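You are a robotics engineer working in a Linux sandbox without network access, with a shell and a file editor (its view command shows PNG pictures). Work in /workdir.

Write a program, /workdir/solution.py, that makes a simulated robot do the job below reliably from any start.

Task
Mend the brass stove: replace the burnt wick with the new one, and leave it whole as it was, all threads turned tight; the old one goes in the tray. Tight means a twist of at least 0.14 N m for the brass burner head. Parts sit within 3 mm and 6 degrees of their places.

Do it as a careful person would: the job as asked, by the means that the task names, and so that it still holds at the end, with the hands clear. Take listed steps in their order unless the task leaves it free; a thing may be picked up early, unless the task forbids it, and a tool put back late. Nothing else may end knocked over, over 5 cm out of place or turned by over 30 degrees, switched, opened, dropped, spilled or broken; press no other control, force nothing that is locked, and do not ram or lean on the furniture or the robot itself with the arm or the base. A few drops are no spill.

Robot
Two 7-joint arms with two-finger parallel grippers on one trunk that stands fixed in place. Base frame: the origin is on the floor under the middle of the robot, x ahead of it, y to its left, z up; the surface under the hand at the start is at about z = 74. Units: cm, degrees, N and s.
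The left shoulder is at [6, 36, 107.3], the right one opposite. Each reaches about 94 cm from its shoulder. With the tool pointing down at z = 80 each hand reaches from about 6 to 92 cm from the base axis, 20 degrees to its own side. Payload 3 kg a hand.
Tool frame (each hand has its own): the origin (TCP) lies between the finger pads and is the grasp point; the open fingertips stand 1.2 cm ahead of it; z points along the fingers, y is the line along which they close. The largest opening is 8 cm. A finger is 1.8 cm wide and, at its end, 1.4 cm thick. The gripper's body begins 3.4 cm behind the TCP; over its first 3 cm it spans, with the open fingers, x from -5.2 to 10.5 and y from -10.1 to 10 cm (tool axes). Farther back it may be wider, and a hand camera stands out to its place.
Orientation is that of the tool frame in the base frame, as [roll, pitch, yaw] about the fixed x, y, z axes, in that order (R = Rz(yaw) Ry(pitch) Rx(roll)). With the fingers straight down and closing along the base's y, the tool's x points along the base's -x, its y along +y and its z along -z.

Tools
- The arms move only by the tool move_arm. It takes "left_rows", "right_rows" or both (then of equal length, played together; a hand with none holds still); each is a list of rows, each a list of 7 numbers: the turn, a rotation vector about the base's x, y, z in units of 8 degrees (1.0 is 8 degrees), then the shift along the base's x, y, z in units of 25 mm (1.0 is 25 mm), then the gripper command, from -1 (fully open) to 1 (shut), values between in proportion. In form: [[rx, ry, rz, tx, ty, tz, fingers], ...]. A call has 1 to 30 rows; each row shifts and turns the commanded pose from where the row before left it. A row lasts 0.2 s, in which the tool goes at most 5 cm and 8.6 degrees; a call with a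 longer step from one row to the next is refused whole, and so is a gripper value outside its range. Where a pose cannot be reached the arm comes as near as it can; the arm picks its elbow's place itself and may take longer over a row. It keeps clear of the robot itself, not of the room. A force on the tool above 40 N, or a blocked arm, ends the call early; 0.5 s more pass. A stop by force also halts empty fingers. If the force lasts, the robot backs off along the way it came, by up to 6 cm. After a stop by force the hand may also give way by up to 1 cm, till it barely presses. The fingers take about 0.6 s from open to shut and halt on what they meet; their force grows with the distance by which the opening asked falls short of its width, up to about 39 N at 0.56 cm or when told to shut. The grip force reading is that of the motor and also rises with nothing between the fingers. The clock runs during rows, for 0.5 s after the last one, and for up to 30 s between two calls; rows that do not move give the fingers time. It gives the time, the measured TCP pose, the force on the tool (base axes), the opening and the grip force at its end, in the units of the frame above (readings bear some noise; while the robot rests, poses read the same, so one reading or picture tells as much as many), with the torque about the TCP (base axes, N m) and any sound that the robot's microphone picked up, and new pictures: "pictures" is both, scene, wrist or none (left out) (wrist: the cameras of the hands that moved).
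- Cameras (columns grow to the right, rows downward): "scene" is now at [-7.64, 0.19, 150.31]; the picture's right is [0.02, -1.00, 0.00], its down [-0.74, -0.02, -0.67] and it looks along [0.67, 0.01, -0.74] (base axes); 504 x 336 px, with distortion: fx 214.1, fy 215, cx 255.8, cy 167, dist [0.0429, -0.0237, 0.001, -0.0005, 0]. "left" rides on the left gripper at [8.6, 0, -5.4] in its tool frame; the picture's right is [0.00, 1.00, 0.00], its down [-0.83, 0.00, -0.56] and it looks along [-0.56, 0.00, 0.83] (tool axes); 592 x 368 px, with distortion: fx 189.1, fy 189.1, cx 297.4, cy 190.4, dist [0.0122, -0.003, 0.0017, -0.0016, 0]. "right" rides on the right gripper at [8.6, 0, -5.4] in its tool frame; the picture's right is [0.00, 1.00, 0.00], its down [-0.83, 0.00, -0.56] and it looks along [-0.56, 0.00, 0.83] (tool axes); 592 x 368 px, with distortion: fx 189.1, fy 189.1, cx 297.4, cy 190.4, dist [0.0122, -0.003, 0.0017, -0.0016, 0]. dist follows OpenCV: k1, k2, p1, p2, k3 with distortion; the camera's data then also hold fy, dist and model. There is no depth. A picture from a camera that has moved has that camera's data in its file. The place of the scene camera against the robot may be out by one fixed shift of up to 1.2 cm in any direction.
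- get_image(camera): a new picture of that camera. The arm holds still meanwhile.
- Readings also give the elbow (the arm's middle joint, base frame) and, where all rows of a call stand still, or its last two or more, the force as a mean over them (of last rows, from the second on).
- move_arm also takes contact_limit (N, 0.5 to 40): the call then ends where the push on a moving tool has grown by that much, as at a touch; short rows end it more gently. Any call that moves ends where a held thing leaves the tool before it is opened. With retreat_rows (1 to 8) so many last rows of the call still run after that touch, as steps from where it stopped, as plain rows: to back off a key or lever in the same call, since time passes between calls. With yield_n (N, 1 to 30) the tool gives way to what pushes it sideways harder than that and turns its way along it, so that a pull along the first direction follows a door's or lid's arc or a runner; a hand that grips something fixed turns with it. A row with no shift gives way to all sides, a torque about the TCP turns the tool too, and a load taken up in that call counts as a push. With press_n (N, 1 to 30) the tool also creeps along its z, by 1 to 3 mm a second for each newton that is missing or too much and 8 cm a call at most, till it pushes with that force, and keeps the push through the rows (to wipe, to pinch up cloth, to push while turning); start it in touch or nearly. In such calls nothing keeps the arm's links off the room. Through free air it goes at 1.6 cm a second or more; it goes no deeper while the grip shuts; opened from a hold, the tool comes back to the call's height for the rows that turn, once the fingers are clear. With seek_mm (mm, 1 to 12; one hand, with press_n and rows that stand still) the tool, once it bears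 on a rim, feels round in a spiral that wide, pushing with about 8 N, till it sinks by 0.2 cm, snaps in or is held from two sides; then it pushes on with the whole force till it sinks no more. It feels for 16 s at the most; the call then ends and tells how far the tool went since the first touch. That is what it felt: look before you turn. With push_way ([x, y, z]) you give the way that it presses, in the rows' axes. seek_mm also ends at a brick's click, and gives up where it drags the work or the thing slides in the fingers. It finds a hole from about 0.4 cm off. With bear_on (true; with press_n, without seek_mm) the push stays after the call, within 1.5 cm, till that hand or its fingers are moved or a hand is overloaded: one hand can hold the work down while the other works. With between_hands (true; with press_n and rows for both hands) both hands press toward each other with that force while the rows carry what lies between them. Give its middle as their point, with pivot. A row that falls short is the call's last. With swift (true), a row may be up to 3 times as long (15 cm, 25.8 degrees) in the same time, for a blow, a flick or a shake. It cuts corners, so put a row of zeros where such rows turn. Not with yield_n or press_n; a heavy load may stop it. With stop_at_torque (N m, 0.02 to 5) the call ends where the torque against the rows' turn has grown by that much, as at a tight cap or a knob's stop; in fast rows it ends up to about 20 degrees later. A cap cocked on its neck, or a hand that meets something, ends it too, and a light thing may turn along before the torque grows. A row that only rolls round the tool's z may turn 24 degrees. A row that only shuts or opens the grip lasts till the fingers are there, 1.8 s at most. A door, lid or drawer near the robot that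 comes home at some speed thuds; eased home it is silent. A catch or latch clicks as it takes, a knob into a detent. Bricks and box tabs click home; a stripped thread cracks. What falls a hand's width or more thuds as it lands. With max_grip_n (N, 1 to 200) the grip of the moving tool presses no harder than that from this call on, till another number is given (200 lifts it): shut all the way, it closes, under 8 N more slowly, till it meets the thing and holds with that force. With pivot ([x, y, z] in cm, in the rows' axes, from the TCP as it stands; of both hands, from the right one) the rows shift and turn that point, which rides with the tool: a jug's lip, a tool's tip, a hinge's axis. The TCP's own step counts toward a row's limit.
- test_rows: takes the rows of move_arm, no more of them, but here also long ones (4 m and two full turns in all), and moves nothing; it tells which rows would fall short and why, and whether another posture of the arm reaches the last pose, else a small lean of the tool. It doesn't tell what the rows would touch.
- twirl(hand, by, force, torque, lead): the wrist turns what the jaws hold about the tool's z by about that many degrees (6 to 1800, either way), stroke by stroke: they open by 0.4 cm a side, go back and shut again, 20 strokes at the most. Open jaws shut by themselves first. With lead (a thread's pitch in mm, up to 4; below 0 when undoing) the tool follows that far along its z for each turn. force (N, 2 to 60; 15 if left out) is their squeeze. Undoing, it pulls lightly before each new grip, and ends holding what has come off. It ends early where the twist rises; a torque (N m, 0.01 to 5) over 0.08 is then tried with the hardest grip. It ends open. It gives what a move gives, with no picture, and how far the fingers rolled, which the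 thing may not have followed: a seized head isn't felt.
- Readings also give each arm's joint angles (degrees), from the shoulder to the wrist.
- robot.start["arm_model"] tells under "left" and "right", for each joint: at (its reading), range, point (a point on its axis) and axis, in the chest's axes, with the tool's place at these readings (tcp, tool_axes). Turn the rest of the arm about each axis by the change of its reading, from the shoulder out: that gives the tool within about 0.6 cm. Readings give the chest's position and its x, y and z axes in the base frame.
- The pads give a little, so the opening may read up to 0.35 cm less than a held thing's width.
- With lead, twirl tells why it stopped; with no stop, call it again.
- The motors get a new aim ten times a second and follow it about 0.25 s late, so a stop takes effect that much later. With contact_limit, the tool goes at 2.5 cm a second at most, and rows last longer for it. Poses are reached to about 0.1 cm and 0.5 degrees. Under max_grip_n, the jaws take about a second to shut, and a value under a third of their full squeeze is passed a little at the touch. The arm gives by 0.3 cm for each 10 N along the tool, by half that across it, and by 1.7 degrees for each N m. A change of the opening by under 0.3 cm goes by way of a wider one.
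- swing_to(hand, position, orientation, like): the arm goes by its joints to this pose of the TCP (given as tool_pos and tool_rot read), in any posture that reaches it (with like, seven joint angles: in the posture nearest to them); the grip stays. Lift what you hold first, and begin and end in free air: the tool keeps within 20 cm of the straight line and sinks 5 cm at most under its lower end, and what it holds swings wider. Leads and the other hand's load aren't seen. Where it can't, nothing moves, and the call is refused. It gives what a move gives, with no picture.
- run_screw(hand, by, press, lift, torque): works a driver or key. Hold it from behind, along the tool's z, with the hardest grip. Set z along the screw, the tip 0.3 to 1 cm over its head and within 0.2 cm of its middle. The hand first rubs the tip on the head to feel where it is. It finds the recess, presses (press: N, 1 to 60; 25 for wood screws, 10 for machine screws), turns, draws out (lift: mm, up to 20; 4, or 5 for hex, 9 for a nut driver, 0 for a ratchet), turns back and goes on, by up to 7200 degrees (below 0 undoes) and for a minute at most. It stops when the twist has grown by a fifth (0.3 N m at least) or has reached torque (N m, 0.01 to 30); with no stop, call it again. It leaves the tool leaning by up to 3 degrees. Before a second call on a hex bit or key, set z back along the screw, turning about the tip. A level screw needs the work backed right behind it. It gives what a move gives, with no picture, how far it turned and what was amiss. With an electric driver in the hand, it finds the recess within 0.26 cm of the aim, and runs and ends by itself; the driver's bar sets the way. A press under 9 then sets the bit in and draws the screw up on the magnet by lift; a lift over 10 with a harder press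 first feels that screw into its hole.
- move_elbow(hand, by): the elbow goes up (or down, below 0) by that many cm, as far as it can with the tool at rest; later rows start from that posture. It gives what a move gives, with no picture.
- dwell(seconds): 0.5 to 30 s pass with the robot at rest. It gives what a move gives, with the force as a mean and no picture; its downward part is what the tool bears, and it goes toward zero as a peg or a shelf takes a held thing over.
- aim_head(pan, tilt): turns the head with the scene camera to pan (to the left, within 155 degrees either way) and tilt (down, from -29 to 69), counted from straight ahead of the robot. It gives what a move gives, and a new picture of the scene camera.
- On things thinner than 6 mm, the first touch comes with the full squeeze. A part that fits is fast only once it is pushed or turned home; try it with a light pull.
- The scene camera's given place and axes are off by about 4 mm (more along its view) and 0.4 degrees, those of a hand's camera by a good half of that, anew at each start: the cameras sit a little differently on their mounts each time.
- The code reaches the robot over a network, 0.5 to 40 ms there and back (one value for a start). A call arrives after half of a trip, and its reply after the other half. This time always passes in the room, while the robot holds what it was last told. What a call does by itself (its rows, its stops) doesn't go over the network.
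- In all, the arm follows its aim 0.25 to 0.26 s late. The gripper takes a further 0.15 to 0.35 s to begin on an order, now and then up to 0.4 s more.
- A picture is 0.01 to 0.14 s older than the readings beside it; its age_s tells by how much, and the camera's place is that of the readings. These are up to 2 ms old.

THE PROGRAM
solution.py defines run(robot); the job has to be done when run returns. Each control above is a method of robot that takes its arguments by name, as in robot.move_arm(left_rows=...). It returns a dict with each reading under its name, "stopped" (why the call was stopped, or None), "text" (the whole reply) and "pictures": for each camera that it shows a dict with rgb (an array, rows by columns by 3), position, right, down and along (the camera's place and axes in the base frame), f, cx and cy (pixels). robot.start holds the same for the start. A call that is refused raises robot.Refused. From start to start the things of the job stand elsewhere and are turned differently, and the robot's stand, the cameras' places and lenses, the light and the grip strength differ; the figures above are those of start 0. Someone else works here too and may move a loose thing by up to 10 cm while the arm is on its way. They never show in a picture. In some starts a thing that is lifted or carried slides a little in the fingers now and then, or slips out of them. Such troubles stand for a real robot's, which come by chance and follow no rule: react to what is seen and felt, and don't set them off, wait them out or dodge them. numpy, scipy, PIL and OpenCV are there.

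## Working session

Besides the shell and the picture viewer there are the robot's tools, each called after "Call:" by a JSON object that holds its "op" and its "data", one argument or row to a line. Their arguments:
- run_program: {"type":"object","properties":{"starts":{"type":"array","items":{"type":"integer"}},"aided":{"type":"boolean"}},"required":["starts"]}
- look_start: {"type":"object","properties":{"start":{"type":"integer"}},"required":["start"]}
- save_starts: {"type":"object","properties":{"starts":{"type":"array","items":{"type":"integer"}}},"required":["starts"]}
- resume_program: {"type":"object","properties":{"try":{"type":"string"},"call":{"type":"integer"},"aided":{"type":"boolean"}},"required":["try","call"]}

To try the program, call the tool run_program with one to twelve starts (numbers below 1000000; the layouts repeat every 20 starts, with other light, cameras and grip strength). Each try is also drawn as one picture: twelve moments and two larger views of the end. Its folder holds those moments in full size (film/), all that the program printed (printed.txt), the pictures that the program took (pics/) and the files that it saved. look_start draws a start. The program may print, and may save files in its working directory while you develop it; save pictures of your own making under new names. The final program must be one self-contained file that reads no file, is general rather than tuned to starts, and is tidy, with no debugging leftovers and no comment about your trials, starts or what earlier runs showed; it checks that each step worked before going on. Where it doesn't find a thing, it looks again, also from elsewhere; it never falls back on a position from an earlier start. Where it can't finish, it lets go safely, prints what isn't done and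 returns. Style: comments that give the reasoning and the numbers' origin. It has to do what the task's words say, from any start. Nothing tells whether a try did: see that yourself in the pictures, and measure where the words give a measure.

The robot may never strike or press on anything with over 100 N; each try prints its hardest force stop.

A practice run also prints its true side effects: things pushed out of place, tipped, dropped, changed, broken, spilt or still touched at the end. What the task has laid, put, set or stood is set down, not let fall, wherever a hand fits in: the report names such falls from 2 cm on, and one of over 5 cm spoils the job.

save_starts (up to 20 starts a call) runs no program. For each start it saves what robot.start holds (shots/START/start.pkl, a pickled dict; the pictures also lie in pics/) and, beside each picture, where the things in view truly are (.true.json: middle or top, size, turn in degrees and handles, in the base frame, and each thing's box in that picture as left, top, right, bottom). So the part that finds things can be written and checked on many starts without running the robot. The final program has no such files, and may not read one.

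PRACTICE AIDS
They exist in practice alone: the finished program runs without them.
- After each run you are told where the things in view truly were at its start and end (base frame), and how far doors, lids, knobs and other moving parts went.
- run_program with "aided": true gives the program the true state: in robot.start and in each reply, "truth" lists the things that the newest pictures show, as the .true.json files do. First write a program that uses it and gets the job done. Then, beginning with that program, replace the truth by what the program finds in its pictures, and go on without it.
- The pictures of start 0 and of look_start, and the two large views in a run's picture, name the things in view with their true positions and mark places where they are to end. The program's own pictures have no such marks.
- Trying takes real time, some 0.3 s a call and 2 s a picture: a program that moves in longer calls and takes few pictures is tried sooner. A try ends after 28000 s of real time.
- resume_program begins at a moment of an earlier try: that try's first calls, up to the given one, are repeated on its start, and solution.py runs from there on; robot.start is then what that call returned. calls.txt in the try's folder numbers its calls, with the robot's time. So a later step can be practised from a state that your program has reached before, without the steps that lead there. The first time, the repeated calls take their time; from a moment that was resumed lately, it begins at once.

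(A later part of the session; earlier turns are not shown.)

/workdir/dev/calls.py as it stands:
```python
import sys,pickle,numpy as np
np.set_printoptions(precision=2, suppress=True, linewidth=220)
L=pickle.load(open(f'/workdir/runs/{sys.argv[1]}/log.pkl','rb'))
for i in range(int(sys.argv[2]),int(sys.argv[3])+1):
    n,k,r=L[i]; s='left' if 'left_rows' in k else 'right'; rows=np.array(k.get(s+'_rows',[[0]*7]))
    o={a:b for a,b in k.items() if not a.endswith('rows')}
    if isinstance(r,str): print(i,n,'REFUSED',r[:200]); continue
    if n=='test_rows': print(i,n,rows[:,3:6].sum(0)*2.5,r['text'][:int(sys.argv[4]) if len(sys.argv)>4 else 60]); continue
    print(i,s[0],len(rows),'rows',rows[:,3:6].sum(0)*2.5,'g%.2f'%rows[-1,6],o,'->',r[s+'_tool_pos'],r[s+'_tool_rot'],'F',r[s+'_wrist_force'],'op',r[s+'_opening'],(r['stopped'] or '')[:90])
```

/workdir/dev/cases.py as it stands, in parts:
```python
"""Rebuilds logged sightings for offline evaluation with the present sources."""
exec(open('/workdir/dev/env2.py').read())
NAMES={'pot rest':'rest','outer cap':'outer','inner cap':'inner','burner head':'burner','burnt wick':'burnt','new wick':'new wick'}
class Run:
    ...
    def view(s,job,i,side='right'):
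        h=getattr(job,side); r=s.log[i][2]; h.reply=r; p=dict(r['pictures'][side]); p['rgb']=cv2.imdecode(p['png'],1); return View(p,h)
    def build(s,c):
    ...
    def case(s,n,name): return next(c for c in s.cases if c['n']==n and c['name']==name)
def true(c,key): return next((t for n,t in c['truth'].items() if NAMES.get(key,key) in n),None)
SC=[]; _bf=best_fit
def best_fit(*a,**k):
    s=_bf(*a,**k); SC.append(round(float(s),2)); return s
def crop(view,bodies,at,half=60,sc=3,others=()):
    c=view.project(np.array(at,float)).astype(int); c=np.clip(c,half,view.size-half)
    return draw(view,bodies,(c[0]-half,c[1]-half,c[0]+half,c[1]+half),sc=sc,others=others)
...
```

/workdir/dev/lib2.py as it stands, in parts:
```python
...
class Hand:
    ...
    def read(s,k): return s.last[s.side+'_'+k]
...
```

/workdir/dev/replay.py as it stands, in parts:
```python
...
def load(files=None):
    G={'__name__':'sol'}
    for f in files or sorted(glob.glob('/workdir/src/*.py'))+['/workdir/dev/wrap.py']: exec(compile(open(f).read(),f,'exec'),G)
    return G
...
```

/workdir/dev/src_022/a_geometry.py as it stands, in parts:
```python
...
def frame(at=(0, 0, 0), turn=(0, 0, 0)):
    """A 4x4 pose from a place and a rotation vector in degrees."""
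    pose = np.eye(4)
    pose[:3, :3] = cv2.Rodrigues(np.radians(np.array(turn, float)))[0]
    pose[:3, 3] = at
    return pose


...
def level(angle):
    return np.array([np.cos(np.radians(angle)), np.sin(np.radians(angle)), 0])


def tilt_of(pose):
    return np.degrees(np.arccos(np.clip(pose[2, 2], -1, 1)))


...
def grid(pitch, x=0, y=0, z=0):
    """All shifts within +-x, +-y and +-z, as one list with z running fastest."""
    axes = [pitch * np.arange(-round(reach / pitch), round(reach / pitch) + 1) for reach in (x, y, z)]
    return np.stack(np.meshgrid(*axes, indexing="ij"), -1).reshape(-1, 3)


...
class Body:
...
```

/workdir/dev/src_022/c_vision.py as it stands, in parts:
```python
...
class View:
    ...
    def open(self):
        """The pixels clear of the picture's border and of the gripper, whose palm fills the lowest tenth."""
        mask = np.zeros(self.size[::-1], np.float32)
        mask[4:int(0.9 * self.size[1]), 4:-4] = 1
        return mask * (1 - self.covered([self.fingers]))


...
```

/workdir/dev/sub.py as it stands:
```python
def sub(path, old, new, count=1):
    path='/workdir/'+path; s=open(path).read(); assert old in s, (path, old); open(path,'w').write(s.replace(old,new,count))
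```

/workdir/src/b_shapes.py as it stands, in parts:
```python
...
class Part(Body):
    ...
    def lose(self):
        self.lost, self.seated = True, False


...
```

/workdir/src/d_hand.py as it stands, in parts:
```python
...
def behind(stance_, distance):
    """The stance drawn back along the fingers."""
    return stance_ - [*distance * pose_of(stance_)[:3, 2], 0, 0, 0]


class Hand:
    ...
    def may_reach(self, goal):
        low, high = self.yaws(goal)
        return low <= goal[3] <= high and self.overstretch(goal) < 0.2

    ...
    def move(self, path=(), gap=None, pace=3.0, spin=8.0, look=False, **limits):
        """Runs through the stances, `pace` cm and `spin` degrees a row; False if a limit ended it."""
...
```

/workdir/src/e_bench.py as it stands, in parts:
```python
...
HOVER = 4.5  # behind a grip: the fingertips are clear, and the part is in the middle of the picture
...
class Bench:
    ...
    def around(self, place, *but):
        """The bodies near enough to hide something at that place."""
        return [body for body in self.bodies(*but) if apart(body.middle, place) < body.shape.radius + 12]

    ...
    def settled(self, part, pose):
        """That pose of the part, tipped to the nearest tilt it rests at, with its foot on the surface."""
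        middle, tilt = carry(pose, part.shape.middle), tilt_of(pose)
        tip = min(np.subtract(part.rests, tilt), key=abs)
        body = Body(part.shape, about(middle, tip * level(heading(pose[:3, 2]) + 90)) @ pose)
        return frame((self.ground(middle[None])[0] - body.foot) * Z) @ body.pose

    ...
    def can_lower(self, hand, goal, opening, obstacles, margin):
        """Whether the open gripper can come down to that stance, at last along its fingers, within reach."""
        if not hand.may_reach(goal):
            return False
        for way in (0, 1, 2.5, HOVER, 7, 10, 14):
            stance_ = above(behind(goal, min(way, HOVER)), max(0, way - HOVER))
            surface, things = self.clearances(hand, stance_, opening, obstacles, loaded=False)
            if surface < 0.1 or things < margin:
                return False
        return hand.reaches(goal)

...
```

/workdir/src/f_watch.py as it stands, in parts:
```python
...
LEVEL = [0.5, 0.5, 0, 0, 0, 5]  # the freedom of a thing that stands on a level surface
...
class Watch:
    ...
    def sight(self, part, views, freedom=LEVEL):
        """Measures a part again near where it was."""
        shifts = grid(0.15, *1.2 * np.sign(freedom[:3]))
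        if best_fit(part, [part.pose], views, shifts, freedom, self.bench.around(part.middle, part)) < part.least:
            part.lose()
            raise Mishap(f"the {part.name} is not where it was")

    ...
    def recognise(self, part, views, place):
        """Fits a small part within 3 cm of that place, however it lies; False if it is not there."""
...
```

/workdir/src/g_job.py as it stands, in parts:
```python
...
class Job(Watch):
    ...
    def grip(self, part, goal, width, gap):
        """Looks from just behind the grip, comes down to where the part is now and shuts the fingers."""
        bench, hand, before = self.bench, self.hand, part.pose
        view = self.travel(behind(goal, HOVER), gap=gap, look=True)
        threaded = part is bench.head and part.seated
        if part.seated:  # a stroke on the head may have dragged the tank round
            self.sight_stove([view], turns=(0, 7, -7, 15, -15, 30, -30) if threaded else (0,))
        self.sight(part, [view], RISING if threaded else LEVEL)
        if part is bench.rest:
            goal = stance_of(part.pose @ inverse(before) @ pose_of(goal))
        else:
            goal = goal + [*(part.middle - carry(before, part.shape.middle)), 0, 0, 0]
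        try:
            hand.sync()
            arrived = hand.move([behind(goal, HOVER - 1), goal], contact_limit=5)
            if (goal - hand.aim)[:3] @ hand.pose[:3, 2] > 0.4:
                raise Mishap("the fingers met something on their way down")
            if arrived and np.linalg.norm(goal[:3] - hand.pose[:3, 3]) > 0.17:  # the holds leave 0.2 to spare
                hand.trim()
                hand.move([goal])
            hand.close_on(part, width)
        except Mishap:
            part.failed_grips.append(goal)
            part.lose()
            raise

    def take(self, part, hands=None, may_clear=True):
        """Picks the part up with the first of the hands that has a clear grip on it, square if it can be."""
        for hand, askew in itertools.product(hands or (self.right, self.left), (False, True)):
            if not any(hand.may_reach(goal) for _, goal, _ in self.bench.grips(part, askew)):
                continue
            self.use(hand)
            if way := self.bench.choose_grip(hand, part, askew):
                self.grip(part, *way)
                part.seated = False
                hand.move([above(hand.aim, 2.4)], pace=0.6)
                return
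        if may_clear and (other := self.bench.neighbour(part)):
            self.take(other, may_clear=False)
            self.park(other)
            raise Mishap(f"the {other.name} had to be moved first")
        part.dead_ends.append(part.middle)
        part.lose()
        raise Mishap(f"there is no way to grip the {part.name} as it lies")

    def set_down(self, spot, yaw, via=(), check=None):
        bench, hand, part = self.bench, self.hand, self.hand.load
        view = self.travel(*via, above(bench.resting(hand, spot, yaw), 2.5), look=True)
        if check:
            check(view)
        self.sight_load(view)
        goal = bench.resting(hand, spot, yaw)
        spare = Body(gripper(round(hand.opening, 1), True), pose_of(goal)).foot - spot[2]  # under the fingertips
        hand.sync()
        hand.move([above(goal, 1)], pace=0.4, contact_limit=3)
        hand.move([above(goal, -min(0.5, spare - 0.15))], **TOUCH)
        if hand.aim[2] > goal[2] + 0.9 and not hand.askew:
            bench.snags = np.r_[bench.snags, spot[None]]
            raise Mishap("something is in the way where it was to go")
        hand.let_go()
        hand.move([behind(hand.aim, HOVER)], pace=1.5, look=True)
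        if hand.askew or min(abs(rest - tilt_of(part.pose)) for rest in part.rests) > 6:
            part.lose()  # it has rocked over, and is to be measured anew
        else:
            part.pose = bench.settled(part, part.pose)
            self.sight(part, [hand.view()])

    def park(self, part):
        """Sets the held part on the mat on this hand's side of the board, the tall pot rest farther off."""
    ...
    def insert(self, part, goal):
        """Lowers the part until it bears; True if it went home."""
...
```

Call:
{"op": "run_program", "data": {
  "starts": [33,34,35,36,37,38,39,40],
  "aided": true
}}

```text
start 33: the program ran to its end; ended at 790 s after 349 calls; force stops 0; side effects: none; picture: runs/026_start33/film.png
truly, at the start (base frame, cm): new wick middle [54.3, -20.8, 74.6], turned 123.0 degrees; drilled outer cap middle [60.5, 3.0, 87.9], turned -90.0 degrees; three legged pot rest middle [60.6, 3.0, 84.6], turned -90.0 degrees; brass burner head middle [60.5, 3.0, 86.2], turned -90.0 degrees; burnt wick middle [60.5, 3.0, 82.6], turned -90.0 degrees; scrap tray top [59.9, 29.9, 74.4], turned -108.0 degrees; tray middle [59.9, 29.9, 75.3], turned -108.0 degrees; brass stove tank middle [59.7, 3.0, 80.1], turned -90.0 degrees; red lead middle [78.4, 26.0, 74.3]; brass stove project board middle [59.5, 1.0, 75.0], turned -90.0 degrees; grey lead middle [78.4, 40.0, 74.2]; brass stove leaflet middle [94.8, -30.1, 87.3], turned -79.0 degrees
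truly, at the end (base frame, cm): new wick middle [61.3, 3.8, 82.6], turned 123.0 degrees; drilled outer cap middle [61.3, 3.7, 87.9], turned -89.0 degrees; three legged pot rest middle [61.3, 3.8, 84.6], turned -86.0 degrees; brass burner head middle [61.2, 3.8, 86.2], turned -31.0 degrees; burnt wick middle [60.0, 29.6, 75.0], turned -106.0 degrees; scrap tray top [59.9, 29.9, 74.4], turned -108.0 degrees; tray middle [59.9, 29.9, 75.3], turned -108.0 degrees
(injected: inner cap)
Trying to take off the inner cap: it slipped out of the fingers
Trying to put on the inner cap: the inner cap is not where it was
The wick is replaced, the stove is whole and tight, and the old wick is in the tray.
time 789.9 calls 349

start 34: the program ran to its end; ended at 688 s after 302 calls; force stops 0; side effects: none; picture: runs/026_start34/film.png
truly, at the start (base frame, cm): new wick middle [43.1, -24.1, 75.6], turned -37.0 degrees; drilled outer cap middle [55.5, -12.0, 87.9], turned -90.0 degrees; three legged pot rest middle [55.6, -12.0, 84.6], turned -90.0 degrees; brass burner head middle [55.5, -12.0, 86.2], turned -90.0 degrees; burnt wick middle [55.5, -12.0, 82.6], turned -90.0 degrees; scrap tray top [49.9, 13.1, 74.4], turned -57.0 degrees; brass stove tank middle [54.7, -12.0, 80.1], turned -90.0 degrees; brass stove project board middle [54.5, -14.0, 75.0], turned -90.0 degrees; brass stove leaflet middle [87.4, -42.3, 87.3], turned -102.0 degrees; tray middle [49.9, 13.1, 75.3], turned -57.0 degrees; grey lead middle [73.4, 25.0, 74.2]; red lead middle [73.4, 11.0, 74.3]
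truly, at the end (base frame, cm): new wick middle [55.7, -11.7, 82.6], turned 156.0 degrees; drilled outer cap middle [55.7, -11.7, 87.9], turned -91.0 degrees; three legged pot rest middle [55.8, -11.7, 84.6], turned -83.0 degrees; brass burner head middle [55.8, -11.7, 86.2], turned -4.0 degrees; burnt wick middle [50.3, 10.7, 75.0], turned -57.0 degrees; scrap tray top [49.9, 13.1, 74.4], turned -57.0 degrees
(injected: pot rest)
Trying to take off the pot rest: it slipped out of the fingers
(injected: burnt wick)
Trying to discard the burnt wick: it slipped out of the fingers
The wick is replaced, the stove is whole and tight, and the old wick is in the tray.
time 687.8 calls 302

start 35: the program ran to its end; ended at 754 s after 344 calls; force stops 0; side effects: none; picture: runs/026_start35/film.png
truly, at the start (base frame, cm): new wick middle [46.9, -19.1, 75.8], turned 50.0 degrees; drilled outer cap middle [55.5, -7.0, 87.9], turned -90.0 degrees; three legged pot rest middle [55.6, -7.0, 84.6], turned -90.0 degrees; brass burner head middle [55.5, -7.0, 86.2], turned -90.0 degrees; burnt wick middle [55.5, -7.0, 82.6], turned -90.0 degrees; scrap tray top [47.4, 16.2, 74.4], turned -95.0 degrees; tray middle [47.4, 16.2, 75.3], turned -95.0 degrees; brass stove tank middle [54.7, -7.0, 80.1], turned -90.0 degrees; brass stove project board middle [54.5, -9.0, 75.0], turned -90.0 degrees; red lead middle [73.4, 16.0, 74.3]; grey lead middle [73.4, 30.0, 74.2]
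truly, at the end (base frame, cm): new wick middle [55.6, -6.3, 82.6], turned 37.0 degrees; drilled outer cap middle [55.7, -6.3, 87.9], turned -90.0 degrees; three legged pot rest middle [55.8, -6.3, 84.6], turned -86.0 degrees; brass burner head middle [55.7, -6.3, 86.2], turned 101.0 degrees; burnt wick middle [47.4, 16.2, 75.0], turned -90.0 degrees; scrap tray top [47.4, 16.2, 74.4], turned -95.0 degrees
(injected: inner cap)
Trying to take off the inner cap: it slipped out of the fingers
(injected: burner head)
Trying to take off the burner head: it slipped out of the fingers
The wick is replaced, the stove is whole and tight, and the old wick is in the tray.
time 753.6 calls 344

start 36: the program ran to its end; ended at 816 s after 356 calls; force stops 0; side effects: none; picture: runs/026_start36/film.png
truly, at the start (base frame, cm): new wick middle [48.8, -18.9, 75.8], turned 99.0 degrees; drilled outer cap middle [60.5, -2.0, 87.9], turned -90.0 degrees; three legged pot rest middle [60.6, -2.0, 84.6], turned -90.0 degrees; brass burner head middle [60.5, -2.0, 86.2], turned -90.0 degrees; burnt wick middle [60.5, -2.0, 82.6], turned -90.0 degrees; scrap tray top [60.9, 23.3, 74.4], turned -85.0 degrees; brass stove tank middle [59.7, -2.0, 80.1], turned -90.0 degrees; brass stove project board middle [59.5, -4.0, 75.0], turned -90.0 degrees; tray middle [60.9, 23.3, 75.3], turned -85.0 degrees; red lead middle [78.4, 21.0, 74.3]
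truly, at the end (base frame, cm): new wick middle [60.9, -1.8, 82.6], turned 103.0 degrees; drilled outer cap middle [60.9, -1.8, 87.9], turned -150.0 degrees; three legged pot rest middle [61.0, -1.7, 84.6], turned -84.0 degrees; brass burner head middle [60.9, -1.7, 86.2], turned 57.0 degrees; burnt wick middle [61.2, 23.2, 75.0], turned -84.0 degrees; scrap tray top [60.9, 23.3, 74.4], turned -85.0 degrees
(injected: pot rest)
Trying to take off the pot rest: it slipped out of the fingers
(injected: burner head)
Trying to put on the burner head: it slipped out of the fingers
The wick is replaced, the stove is whole and tight, and the old wick is in the tray.
time 816.4 calls 356

start 37: the program ran to its end; ended at 846 s after 408 calls; force stops 0; side effects: none; picture: runs/026_start37/film.png
truly, at the start (base frame, cm): new wick middle [47.2, -33.1, 74.6], turned -1.0 degrees; drilled outer cap middle [55.5, -7.0, 87.9], turned -90.0 degrees; three legged pot rest middle [55.6, -7.0, 84.6], turned -90.0 degrees; brass burner head middle [55.5, -7.0, 86.2], turned -90.0 degrees; burnt wick middle [55.5, -7.0, 82.6], turned -90.0 degrees; scrap tray top [54.8, 19.1, 74.4], turned -102.0 degrees; red lead middle [73.4, 16.0, 74.3]; tray middle [54.8, 19.1, 75.3], turned -102.0 degrees; grey lead middle [73.4, 30.0, 74.2]; brass stove tank middle [54.7, -7.0, 80.1], turned -90.0 degrees; red plug middle [85.2, 19.0, 74.6], turned -90.0 degrees; red plug middle [85.2, 13.0, 74.6], turned -90.0 degrees; brass stove project board middle [54.5, -9.0, 75.0], turned -90.0 degrees; grey plug middle [85.1, 27.0, 74.5], turned -90.0 degrees; brass stove leaflet middle [87.5, -33.5, 87.3], turned -95.0 degrees; grey plug middle [85.1, 33.0, 74.5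], turned -90.0 degrees
truly, at the end (base frame, cm): new wick middle [56.0, -6.2, 82.6], turned 3.0 degrees; drilled outer cap middle [56.1, -6.3, 87.9], turned -5.0 degrees; three legged pot rest middle [56.1, -6.3, 84.6], turned -85.0 degrees; brass burner head middle [56.1, -6.3, 86.2], turned -11.0 degrees; burnt wick middle [54.6, 18.9, 75.0], turned -101.0 degrees; scrap tray top [54.8, 19.1, 74.4], turned -102.0 degrees
(injected: outer cap)
Trying to take off the outer cap: it slipped out of the fingers
Trying to put on the outer cap: the pot rest had to be moved first
The wick is replaced, the stove is whole and tight, and the old wick is in the tray.
time 846.3 calls 408

start 38: the program ran to its end; ended at 843 s after 389 calls; force stops 0; side effects: none; picture: runs/026_start38/film.png
truly, at the start (base frame, cm): new wick middle [46.3, -29.0, 74.6], turned -49.0 degrees; drilled outer cap middle [55.5, -7.0, 87.9], turned -90.0 degrees; three legged pot rest middle [55.6, -7.0, 84.6], turned -90.0 degrees; brass burner head middle [55.5, -7.0, 86.2], turned -90.0 degrees; burnt wick middle [55.5, -7.0, 82.6], turned -90.0 degrees; scrap tray top [48.0, 21.1, 74.4], turned -94.0 degrees; brass stove tank middle [54.7, -7.0, 80.1], turned -90.0 degrees; brass stove project board middle [54.5, -9.0, 75.0], turned -90.0 degrees; red lead middle [73.4, 16.0, 74.3]; grey lead middle [73.4, 30.0, 74.2]; tray middle [48.0, 21.1, 75.3], turned -94.0 degrees; red plug middle [85.2, 19.0, 74.6], turned -90.0 degrees; red plug middle [85.2, 13.0, 74.6], turned -90.0 degrees; grey plug middle [85.1, 27.0, 74.5], turned -90.0 degrees; grey plug middle [85.1, 33.0, 74.5], turned -90.0 degrees; yellow lead middle [73.3, 44.0, 74.3]
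truly, at the end (base frame, cm): new wick middle [56.1, -6.5, 82.6], turned -106.0 degrees; drilled outer cap middle [56.1, -6.5, 87.9], turned -94.0 degrees; three legged pot rest middle [56.2, -6.5, 84.6], turned -83.0 degrees; brass burner head middle [56.1, -6.5, 86.2], turned 65.0 degrees; burnt wick middle [48.0, 21.0, 75.0], turned -90.0 degrees; scrap tray top [48.0, 21.1, 74.4], turned -94.0 degrees
(injected: outer cap)
Trying to take off the outer cap: it slipped out of the fingers
(injected: burner head)
Trying to put on the burner head: it slipped out of the fingers
The wick is replaced, the stove is whole and tight, and the old wick is in the tray.
time 842.8 calls 389

start 39: the program ran to its end; ended at 1310 s after 505 calls; force stops 0; side effects: none; picture: runs/026_start39/film.png
truly, at the start (base frame, cm): new wick middle [67.7, -14.0, 75.8], turned -11.0 degrees; drilled outer cap middle [65.5, -2.0, 87.9], turned -90.0 degrees; three legged pot rest middle [65.6, -2.0, 84.6], turned -90.0 degrees; brass burner head middle [65.5, -2.0, 86.2], turned -90.0 degrees; burnt wick middle [65.5, -2.0, 82.6], turned -90.0 degrees; scrap tray top [60.7, 24.2, 74.4], turned -83.0 degrees; tray middle [60.7, 24.2, 75.3], turned -83.0 degrees; brass stove tank middle [64.7, -2.0, 80.1], turned -90.0 degrees; brass stove project board middle [64.5, -4.0, 75.0], turned -90.0 degrees
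truly, at the end (base frame, cm): new wick middle [65.7, -1.1, 82.6], turned -86.0 degrees; drilled outer cap middle [65.7, -1.1, 87.9], turned 180.0 degrees; three legged pot rest middle [62.2, -35.5, 81.0], turned 114.0 degrees; brass burner head middle [65.7, -1.2, 86.2], turned 34.0 degrees; burnt wick middle [60.9, 24.0, 75.0], turned -76.0 degrees; scrap tray top [60.7, 24.2, 74.4], turned -83.0 degrees
(injected: pot rest)
Trying to take off the pot rest: it slipped out of the fingers
(injected: inner cap)
Trying to take off the inner cap: it slipped out of the fingers
Trying to put on the inner cap: the inner cap is not where it was
Trying to put on the inner cap: the inner cap is not where it was
Trying to put on the inner cap: the inner cap is not where it was
Trying to put on the inner cap: out of reach
Trying to put on the pot rest: out of reach
Trying to put on the pot rest: out of reach
Trying to put on the pot rest: out of reach
Trying to put on the pot rest: out of reach
Trying to put on the pot rest: out of reach
Trying to put on the pot rest: out of reach
Trying to put on the pot rest: out of reach
Trying to put on the pot rest: out of reach
Trying to put on the pot rest: out of reach
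Trying to put on the pot rest: out of reach
Trying to put on the pot rest: out of reach
Trying to put on the pot rest: out of reach
Stopped, as 12 tries to put on the pot rest failed. Not done: the pot rest is not on the stove.
time 1309.9 calls 505

start 40: the program ran to its end; ended at 991 s after 454 calls; force stops 0; side effects: none; picture: runs/026_start40/film.png
truly, at the start (base frame, cm): new wick middle [48.9, -31.2, 75.5], turned 170.0 degrees; drilled outer cap middle [60.5, -12.0, 87.9], turned -90.0 degrees; three legged pot rest middle [60.6, -12.0, 84.6], turned -90.0 degrees; brass burner head middle [60.5, -12.0, 86.2], turned -90.0 degrees; burnt wick middle [60.5, -12.0, 82.6], turned -90.0 degrees; scrap tray top [59.0, 16.2, 74.4], turned -61.0 degrees; brass stove tank middle [59.7, -12.0, 80.1], turned -90.0 degrees; brass stove project board middle [59.5, -14.0, 75.0], turned -90.0 degrees
truly, at the end (base frame, cm): new wick middle [61.1, -11.3, 82.6], turned -158.0 degrees; small inner cap middle [61.1, -11.3, 87.5], turned -106.0 degrees; drilled outer cap middle [61.1, -11.3, 87.9], turned -103.0 degrees; three legged pot rest middle [61.2, -11.4, 84.6], turned -82.0 degrees; brass burner head middle [61.0, -11.4, 86.2], turned 95.0 degrees; burnt wick middle [58.9, 15.9, 75.0], turned -59.0 degrees; scrap tray top [59.0, 16.2, 74.4], turned -61.0 degrees
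(injected: outer cap)
Trying to take off the outer cap: it slipped out of the fingers
Trying to put on the new wick: the outer cap had to be moved first
(injected: burner head)
Trying to put on the burner head: it slipped out of the fingers
Trying to put on the inner cap: the inner cap is not where it was
The wick is replaced, the stove is whole and tight, and the old wick is in the tray.
time 991.1 calls 454
```

```bash
cd /workdir; grep -A12 "INJECTED" runs/026_start39/trace.txt | grep -v "sight_stove" | cut -c1-190 | head -24; echo ...; grep -A70 -m1 "sight \['inner cap'\] RAISED" runs/026_start39/trace.txt | grep -v "=====\|grip \['" | cut -c1-190 | head -52
```

```text
#42 t104 INJECTED DROP pot rest [62.98, -10.37, 95.17]
#42 t104 take_off ['pot rest'] RAISED Mishap it slipped out of the fingers [1.06, 1.57]
#49 t114 recognise_rest pot rest near [ 60.79 -10.4   81.12] False  [0.11] 8.7s
#55 t135 recognise_rest pot rest near [ 65.5  -52.07  80.2 ] True (array([ 62.14, -35.52,  80.82]), 'ERR [-0.06 -0.02 -0.18] tilt 179.7/180') [1.4] 5.4s
#61 t152 sight pot rest [ 62.15 -35.5   80.78] ERR [-0.05  0.   -0.22] tilt 179.8/180 [1.37] 7.5s
#61 t152 search ======== pot rest [0.11, 1.4, 1.37] 22.5s
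#63 t166 sight outer cap [65.47 -2.01 87.84] ERR [-0.03 -0.01 -0.06] tilt 0.0/0 [1.75] 0.1s
#66 t171 grip outer cap at [65.42 -2.1  88.41  0.2   0.1   0.4 ] F[-0.3  0.2  0.8] T[-0.03 -0.07  0.  ] op 3.68 [1.1, 1.75] 0.7s
#69 t179 sight_load outer cap in hand [-0.05  0.    0.06] [-0.  -0.4  0. ] ERR [-0.01 -0.01 -0.04] tilt 0.2/1 [2.07, 2.06] 0.5s
#73 t186 sight outer cap [ 75.41 -25.95  75.44] ERR [ 0.01 -0.05  0.04] tilt 0.0/0 [1.98] 0.1s
#73 t186 take_off ======== outer cap [2.07, 2.06, 1.98] 2.6s
--
#83 t203 INJECTED DROP inner cap [66.79, -6.2, 91.56]
#83 t203 take_off ['inner cap'] RAISED Mishap it slipped out of the fingers [1.06, 1.23]
#89 t214 recognise inner cap near [66.82 -6.19 76.13] False  [] 0.2s
#105 t245 recognise inner cap near [ 72.5  -34.51  75.1 ] True (array([ 72.51, -34.75,  75.07]), 0, 'ERR [ 0.01 -0.15 -0.03] tilt 0.0/90') [0.96, 0.92] 7.2s
#105 t245 search ======== inner cap [0.96, 0.92] 8.9s
#107 t260 sight burner head [65.48 -2.03 86.22] ERR [-0.02 -0.03  0.02] tilt 0.0/0 [1.34] 0.1s
#110 t267 grip burner head at [ 65.5   -2.08  86.6  -71.9   -0.1    0.1 ] F[-0.4 -0.5  0.3] T[-0.03  0.02 -0.04] op 4.33 [1.12, 1.34] 2.1s
#110 t267 grip_head rise 0.02 [1.12, 1.34] 2.1s
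#112 t269 turn_head 30 True at [ 65.59  -2.03  86.61 -42.2    0.1    0.1 ] F[-5.2 -2.6 20. ] T[-0.19  0.28  0.  ] op 4.33 [] 0.0s
#115 t273 sight burner head [65.56 -1.94 86.28] ERR [-0.04  0.06  0.08] tilt 0.0/0 [1.39] 0.1s
#118 t279 grip burner head at [ 65.57  -2.    86.64 -71.9    0.     0.3 ] F[-0.6 -0.2  0.2] T[-0.05 -0.01  0.01] op 4.27 [1.07, 1.39] 1.5s
...
#286 t654 sight ['inner cap'] RAISED Mishap the inner cap is not where it was [0.62]
#286 t654 put_on ['inner cap'] RAISED Mishap the inner cap is not where it was [0.62]
#293 t669 recognise inner cap near [ 72.66 -34.94  74.93] True (array([ 72.47, -34.63,  75.07]), 0, 'ERR [-0.03 -0.03 -0.03] tilt 0.0/90') [0.95, 0.9] 6.8s
#295 t681 sight ['inner cap'] RAISED Mishap the inner cap is not where it was [0.53]
#295 t681 put_on ['inner cap'] RAISED Mishap the inner cap is not where it was [0.53]
#302 t696 recognise inner cap near [ 72.71 -34.94  74.93] True (array([ 72.49, -34.67,  75.07]), 0, 'ERR [-0.01 -0.07 -0.03] tilt 0.0/90') [0.95, 0.91] 6.3s
#304 t707 sight ['inner cap'] RAISED Mishap the inner cap is not where it was [0.61]
#304 t707 put_on ['inner cap'] RAISED Mishap the inner cap is not where it was [0.61]
#311 t722 recognise inner cap near [ 72.53 -34.86  74.93] True (array([ 72.47, -34.63,  75.11]), 90, 'ERR [-0.03 -0.03  0.01] tilt 90.0/90') [0.94, 0.92] 7.1s
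#317 t746 sight inner cap [ 72.32 -34.59  75.11] ERR [-0.18  0.01  0.01] tilt 90.0/90 [1.37] 0.1s
#321 t751 grip inner cap at [ 72.41 -34.59  75.86 185.95   0.29 -19.6 ] F[0.5 0.2 0. ] T[ 0.02 -0.01 -0.02] op 2.15 [1.37] 0.5s
#341 t762 sight_load inner cap in hand [-0.61  0.    1.01] [  0.  109.6  -0. ] ERR [ 0.22  0.02 -0.  ] tilt 90.0/90 [1.3, 1.33] 0.4s
#345 t768 sight inner cap [ 71.59 -53.98  75.11] ERR [0.09 0.02 0.01] tilt 90.0/90 [0.81] 0.1s
#348 t776 sight inner cap [ 71.91 -53.96  75.11] ERR [0.41 0.04 0.01] tilt 90.0/90 [1.12] 0.1s
#351 t781 grip inner cap at [ 71.84 -53.95  75.76 181.62   0.09 -25.9 ] F[ 0.6 -0.3 -0.7] T[ 0.    0.   -0.01] op 2.16 [1.12] 0.2s
#355 t792 sight_load inner cap in hand [0.44 0.   0.63] [ -0.   -46.57   0.  ] ERR [-0.17  0.2  -0.42] tilt 1.7/16 [0.79, 1.8] 0.5s
#359 t799 put_on ['inner cap'] RAISED OutOfReach out of reach [1.12, 0.79, 1.8]
#362 t807 sight inner cap [ 68.16 -48.55  74.91] ERR [-0.04  0.15 -0.19] tilt 0.5/0 [1.3] 0.1s
#365 t812 grip inner cap at [ 68.11 -48.51  75.8  104.8   -0.2   -0.5 ] F[ 0.3 -0.6 -0.6] T[0.   0.03 0.01] op 2.12 [1.3] 0.4s
#368 t818 sight_load inner cap in hand [0.06 0.   0.06] [-0.    0.01 -0.  ] ERR [ 0.1   0.02 -0.14] tilt 0.1/1 [1.2, 1.33] 0.3s
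#368 t818 sight_stove [65.83 -1.15 75.2 ] yaw 6.5 ERR [-0.09 -0.05] -0.5 [1.15] 0.3s
#376 t828 insert inner cap True miss [-0.04 -0.01 -0.14  0.06  0.1   0.01] F[1.2 0.1 0.9] [] 0.0s
#380 t834 sight_stove [65.76 -1.16 75.2 ] yaw 6.9 ERR [-0.06 -0.06] -0.1 [1.12] 0.7s
#380 t834 sight inner cap [65.66 -1.14 87.45] ERR [-0.04  0.06 -0.05] tilt 3.0/0 [1.27] 0.3s
#382 t843 sight outer cap [ 75.41 -25.97  75.44] ERR [ 0.01 -0.07  0.04] tilt 0.0/0 [1.9] 0.1s
#385 t847 grip outer cap at [ 75.31 -25.98  75.98 -89.9    0.     0.1 ] F[-0.2  0.  -0.3] T[0.   0.02 0.  ] op 3.69 [1.9] 0.4s
#388 t853 sight_load outer cap in hand [ 0.01 -0.    0.03] [ 0.  -0.1 -0. ] ERR [-0.01 -0.02  0.02] tilt 0.1/0 [1.93, 1.96] 0.6s
#388 t853 sight_stove [65.75 -1.18 75.2 ] yaw 6.8 ERR [-0.07 -0.09] -0.2 [1.12] 0.5s
#393 t860 insert outer cap True miss [ 0.03  0.07  0.01 -0.2   0.1  -0.1 ] F[ 0.6 -0.6  0.6] [] 0.0s
#397 t866 sight_stove [65.76 -1.15 75.2 ] yaw 6.8 ERR [-0.07 -0.05] -0.2 [1.12] 0.7s
#397 t866 sight outer cap [65.83 -1.1  87.76] ERR [ 0.13 -0.   -0.14] tilt 1.2/0 [1.75] 0.3s
#403 t878 sight_stove [65.75 -1.06 75.2 ] yaw 6.7 ERR [-0.08  0.04] -0.3 [1.09] 19.6s
#405 t903 put_on ['pot rest'] RAISED OutOfReach out of reach [1.09]
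#412 t915 sight_stove [65.76 -1.09 75.2 ] yaw 6.7 ERR [-0.07  0.01] -0.3 [1.08] 17.2s
#414 t937 put_on ['pot rest'] RAISED OutOfReach out of reach [1.08]
#421 t950 sight_stove [65.75 -1.08 75.2 ] yaw 6.8 ERR [-0.07  0.02] -0.2 [1.08] 16.7s
#423 t972 put_on ['pot rest'] RAISED OutOfReach out of reach [1.08]
#430 t984 sight_stove [65.74 -1.08 75.2 ] yaw 6.8 ERR [-0.09  0.02] -0.2 [1.08] 17.3s
#432 t1007 put_on ['pot rest'] RAISED OutOfReach out of reach [1.08]
#439 t1019 sight_stove [65.75 -1.08 75.2 ] yaw 6.8 ERR [-0.07  0.02] -0.2 [1.08] 18.5s
#441 t1043 put_on ['pot rest'] RAISED OutOfReach out of reach [1.08]
#448 t1056 sight_stove [65.75 -1.09 75.2 ] yaw 6.8 ERR [-0.08  0.01] -0.2 [1.08] 19.0s
#450 t1080 put_on ['pot rest'] RAISED OutOfReach out of reach [1.08]
#457 t1092 sight_stove [65.77 -1.09 75.2 ] yaw 6.8 ERR [-0.05  0.  ] -0.2 [1.09] 20.2s
#459 t1118 put_on ['pot rest'] RAISED OutOfReach out of reach [1.09]
#466 t1130 sight_stove [65.76 -1.09 75.2 ] yaw 6.7 ERR [-0.07  0.01] -0.3 [1.07] 21.1s
#468 t1157 put_on ['pot rest'] RAISED OutOfReach out of reach [1.07]
#475 t1169 sight_stove [65.75 -1.09 75.2 ] yaw 6.8 ERR [-0.07  0.01] -0.2 [1.09] 16.6s
#477 t1191 put_on ['pot rest'] RAISED OutOfReach out of reach [1.09]
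#484 t1204 sight_stove [65.77 -1.09 75.2 ] yaw 6.8 ERR [-0.05  0.  ] -0.2 [1.09] 19.0s
#486 t1228 put_on ['pot rest'] RAISED OutOfReach out of reach [1.09]
#493 t1240 sight_stove [65.77 -1.08 75.2 ] yaw 6.9 ERR [-0.06  0.02] -0.1 [1.09] 20.7s
```

```bash
cd /workdir && for s in 33 40; do grep -B1 -A5 "sight \['inner cap'\] RAISED" runs/026_start$s/trace.txt | cut -c1-190; grep "inner cap" runs/026_start$s/trace.txt | grep "sight inner\|recognise" | cut -c1-160; echo; done
```

```text
#253 t568 put_on ======== burner head [1.44, 1.18, 1.33] 12.1s
#256 t574 sight ['inner cap'] RAISED Mishap the inner cap is not where it was [0.56]
#256 t574 grip ['inner cap'] RAISED Mishap the inner cap is not where it was [0.56]
#256 t574 put_on ['inner cap'] RAISED Mishap the inner cap is not where it was [0.56]
#263 t585 recognise inner cap near [57.53 -7.99 76.11] True (array([57.96, -8.18, 76.29]), 90, 'ERR [ 0.06  0.02 -0.01] tilt 90.0/90') [1.03, 1.28] 5.9s
#267 t599 search ======== inner cap [1.03, 1.28] 6.6s
#269 t602 sight inner cap [58.08 -8.01 76.29] ERR [ 0.18  0.19 -0.01] tilt 90.0/90 [0.99] 0.1s
#61 t144 sight inner cap [60.5   2.98 87.46] ERR [ 0.   -0.02 -0.04] tilt 0.0/0 [1.36] 0.1s
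#74 t165 recognise inner cap near [60.47 -3.67 76.11] True (array([57.9 , -8.28, 76.26]), 0, 'ERR [ 0.   -0.08 -0.04] tilt 0.0/90') [0.99, 0.95] 6.0s
#263 t585 recognise inner cap near [57.53 -7.99 76.11] True (array([57.96, -8.18, 76.29]), 90, 'ERR [ 0.06  0.02 -0.01] tilt 90.0/90') [1.03, 1.28] 5.9s
#269 t602 sight inner cap [58.08 -8.01 76.29] ERR [ 0.18  0.19 -0.01] tilt 90.0/90 [0.99] 0.1s
#287 t638 recognise inner cap near [ 58.51 -26.97  74.91] True (array([ 58.02, -26.98,  75.06]), 0, 'ERR [ 0.02  0.02 -0.04] tilt 0.0/0') [1.47, 1.45] 5.2s
#289 t652 sight inner cap [ 58.05 -27.01  75.06] ERR [ 0.05 -0.01 -0.04] tilt 0.0/0 [1.51] 0.1s
#304 t677 sight inner cap [61.32  3.73 87.47] ERR [ 0.02 -0.07 -0.03] tilt 0.8/0 [1.43] 0.4s

#337 t736 put_on ======== burner head [1.37, 1.21, 1.34] 13.2s
#340 t741 sight ['inner cap'] RAISED Mishap the inner cap is not where it was [0.22]
#340 t741 grip ['inner cap'] RAISED Mishap the inner cap is not where it was [0.22]
#340 t741 put_on ['inner cap'] RAISED Mishap the inner cap is not where it was [0.22]
#346 t751 recognise inner cap near [ 63.65 -36.83  74.94] True (array([ 64.79, -39.3 ,  75.09]), 0, 'ERR [-0.01  0.   -0.01] tilt 0.0/0') [1.39, 1.41] 5.4s
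#346 t751 search ======== inner cap [1.39, 1.41] 5.7s
#348 t762 sight inner cap [ 64.82 -39.29  75.09] ERR [ 0.02  0.01 -0.01] tilt 0.0/0 [1.58] 0.1s
#81 t192 sight inner cap [ 60.51 -11.95  87.49] ERR [ 0.01  0.05 -0.01] tilt 0.0/0 [1.39] 0.1s
#91 t210 sight inner cap [ 62.5  -35.92  75.09] ERR [ 0.1  -0.02 -0.01] tilt 0.0/0 [1.62] 0.1s
#346 t751 recognise inner cap near [ 63.65 -36.83  74.94] True (array([ 64.79, -39.3 ,  75.09]), 0, 'ERR [-0.01  0.   -0.01] tilt 0.0/0') [1.39, 1.41] 5.4s
#348 t762 sight inner cap [ 64.82 -39.29  75.09] ERR [ 0.02  0.01 -0.01] tilt 0.0/0 [1.58] 0.1s
#364 t787 sight inner cap [ 61.1  -11.27  87.48] ERR [-0.    0.03 -0.02] tilt 1.0/0 [1.48] 0.4s
```

```bash
cd /workdir && python dev/calls.py 026_start39 403 405 400 | cut -c1-420; python - <<'E'
import pickle
L=pickle.load(open('/workdir/runs/026_start39/log.pkl','rb'))
t=L[405][2]['text']; print('\n'.join(l for l in t.split('\n') if 'left_' not in l and 'chest' not in l)[:1500])
E
python dev/calls.py 026_start39 321 341 200 | cut -c1-250 | head -8
```

```text
403 r 14 rows [-0.12 -4.87  0.  ] g-1.00 {'pictures': 'wrist'} -> [65.78, -3.2, 97.7] [-179.7, -29.9, -180.0] F [0.0, -0.2, 0.2] op 7.98 
404 test_rows [  2.37 -29.83 -11.49] every row is in reach
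405 r 14 rows [  5.27 -28.54  -8.3 ] g0.44 {'pictures': 'wrist'} -> [70.44, -31.97, 89.49] [180.0, -44.7, -155.7] F [-0.1, -0.8, 0.2] op 2.29 
time: 902.7
right_tool_pos: [70.44, -31.97, 89.49]
right_tool_rot: [180.0, -44.7, -155.7]
right_wrist_force: [-0.1, -0.8, 0.2]
right_torque: [-0.03, -0.01, 0.0]
right_opening: 2.29
right_finger_force: 0.0
right_joint angles: [7.9, 73.7, 0.9, 25.8, -14.3, 123.4, -18.9]
right_elbow: [38.23, -31.27, 108.56]
right hand out of reach, approached as far as the arm can: row 13 (row 13: the arm is stretched; short by 0.6 cm and 0.0 degrees)
right joints allow a turn about the tool's z of: [140.0, -190.0]
head pan, tilt: [10.5, 44.3]
321 r 1 rows [0. 0. 0.] g1.00 {'pictures': 'none'} -> [72.41, -34.59, 75.86] [179.7, 19.6, 5.9] F [0.5, 0.2, 0.0] op 2.15 
322 r 4 rows [0.  0.  2.4] g1.00 {'pictures': 'none'} -> [72.38, -34.66, 78.27] [179.7, 19.6, 6.0] F [-0.4, 0.0, -0.6] op 2.15 
323 test_rows [  5.27 -15.48  -2.39] every row is in reach
324 test_rows [  5.21 -15.51  -2.39] every row is in reach
325 test_rows [  5.14 -15.48  -2.39] every row is in reach
326 test_rows [  5.14 -15.35  -2.39] every row is in reach
327 test_rows [  5.27 -15.48  -2.39] every row is in reach
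328 test_rows [  3.27 -17.48  -2.39] every row is in reach
```

```bash
cd /workdir && python - <<'E'
import sys; sys.path.insert(0,'/workdir/dev')
from sub import sub
sub('src/e_bench.py','''        if not hand.may_reach(goal):
            return False
        for way in''','''        if not (hand.may_reach(goal) and hand.may_reach(behind(goal, HOVER))):
            return False
        for way in''')
sub('src/g_job.py','''            part.failed_grips.append(goal)
            part.lose()
''','''            part.lose()
''')
sub('src/g_job.py','''                self.grip(part, *way)
                part.seated = False
''','''                part.failed_grips.append(way[0])  # until it has worked
                self.grip(part, *way)
                part.failed_grips.pop()
                part.seated = False
''')
sub('src/g_job.py','''        hand.move([behind(hand.aim, HOVER)], pace=1.5, look=True)
        if hand.askew or min(abs(rest - tilt_of(part.pose)) for rest in part.rests) > 6:
            part.lose()  # it has rocked over, and is to be measured anew
        else:
            part.pose = bench.settled(part, part.pose)
            self.sight(part, [hand.view()])
''','''        if hand.askew or min(abs(rest - tilt_of(part.pose)) for rest in part.rests) > 6:
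            part.lose()  # it has rocked over, and is to be measured anew
        part.pose = bench.settled(part, part.pose)
        hand.move([behind(hand.aim, HOVER)], pace=1.5, look=True)
        if not part.lost:
            self.sight(part, [hand.view()])
''')
E
cat > /tmp/r1.py <<'E'
exec(open('/workdir/dev/cases.py').read())
ims=[]
for run,n in (('026_start39',105),('026_start39',293),('026_start33',74),('026_start33',263)):
    R=Run(run); c=R.case(n,'recognise'); job,(part,views,place)=R.build(c); b=job.bench
    t=true(c,'inner cap'); print(t)
    SC.clear(); job.recognise(part,views,place); print(SC,tilt_of(part.pose),part.middle)
    others=b.around(place,part); res=[]
    for way in range(0,180,15):
        tr=Body(part.shape,None,part.colours); pose=b.settled(part,frame(t['centre'],90*level(way))@frame(-part.shape.middle))
        res.append(best_fit(tr,[pose],views,grid(0.2,0.4,0.4),LEVEL,others))
    print(np.array(res))
    ims.append(np.hstack([crop(v,[part],t['centre'],30,5) for v in views]))
cv2.imwrite('/workdir/view/out.png',np.vstack(ims)[...,::-1])
E
OMP_NUM_THREADS=1 python /tmp/r1.py
```

```text
{'name': 'small inner cap', 'centre': [72.5, -34.6, 75.1], 'size': [2.2, 2.2, 2.2], 'yaw': -84.0, 'tilt': 90, 'foot_top_z': [73.6, 76.7]}
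[0.96, 0.92] 0.0 [ 72.51 -34.75  75.07]
[0.67 0.62 0.54 0.51 0.44 0.86 0.86 0.86 0.7  0.58 0.42 0.6 ]
{'name': 'small inner cap', 'centre': [72.5, -34.6, 75.1], 'size': [2.2, 2.2, 2.2], 'yaw': -84.0, 'tilt': 90, 'foot_top_z': [73.6, 76.7]}
[0.95, 0.9] 0.0 [ 72.47 -34.63  75.07]
[0.68 0.67 0.49 0.43 0.42 0.86 0.87 0.86 0.75 0.43 0.41 0.46]
{'name': 'small inner cap', 'centre': [57.9, -8.2, 76.3], 'size': [2.2, 2.2, 2.2], 'yaw': -41.0, 'tilt': 90, 'foot_top_z': [74.7, 77.9]}
[0.99, 0.95] 0.0 [57.9  -8.28 76.26]
[0.51 0.55 0.8  0.98 0.96 0.63 0.64 0.6  1.18 1.18 1.18 0.64]
{'name': 'small inner cap', 'centre': [57.9, -8.2, 76.3], 'size': [2.2, 2.2, 2.2], 'yaw': -41.0, 'tilt': 90, 'foot_top_z': [74.7, 77.9]}
[1.03, 1.28] 90.0 [57.96 -8.18 76.29]
[0.43 0.5  0.61 0.91 0.87 0.84 0.45 0.62 1.27 1.27 1.27 1.22]
```

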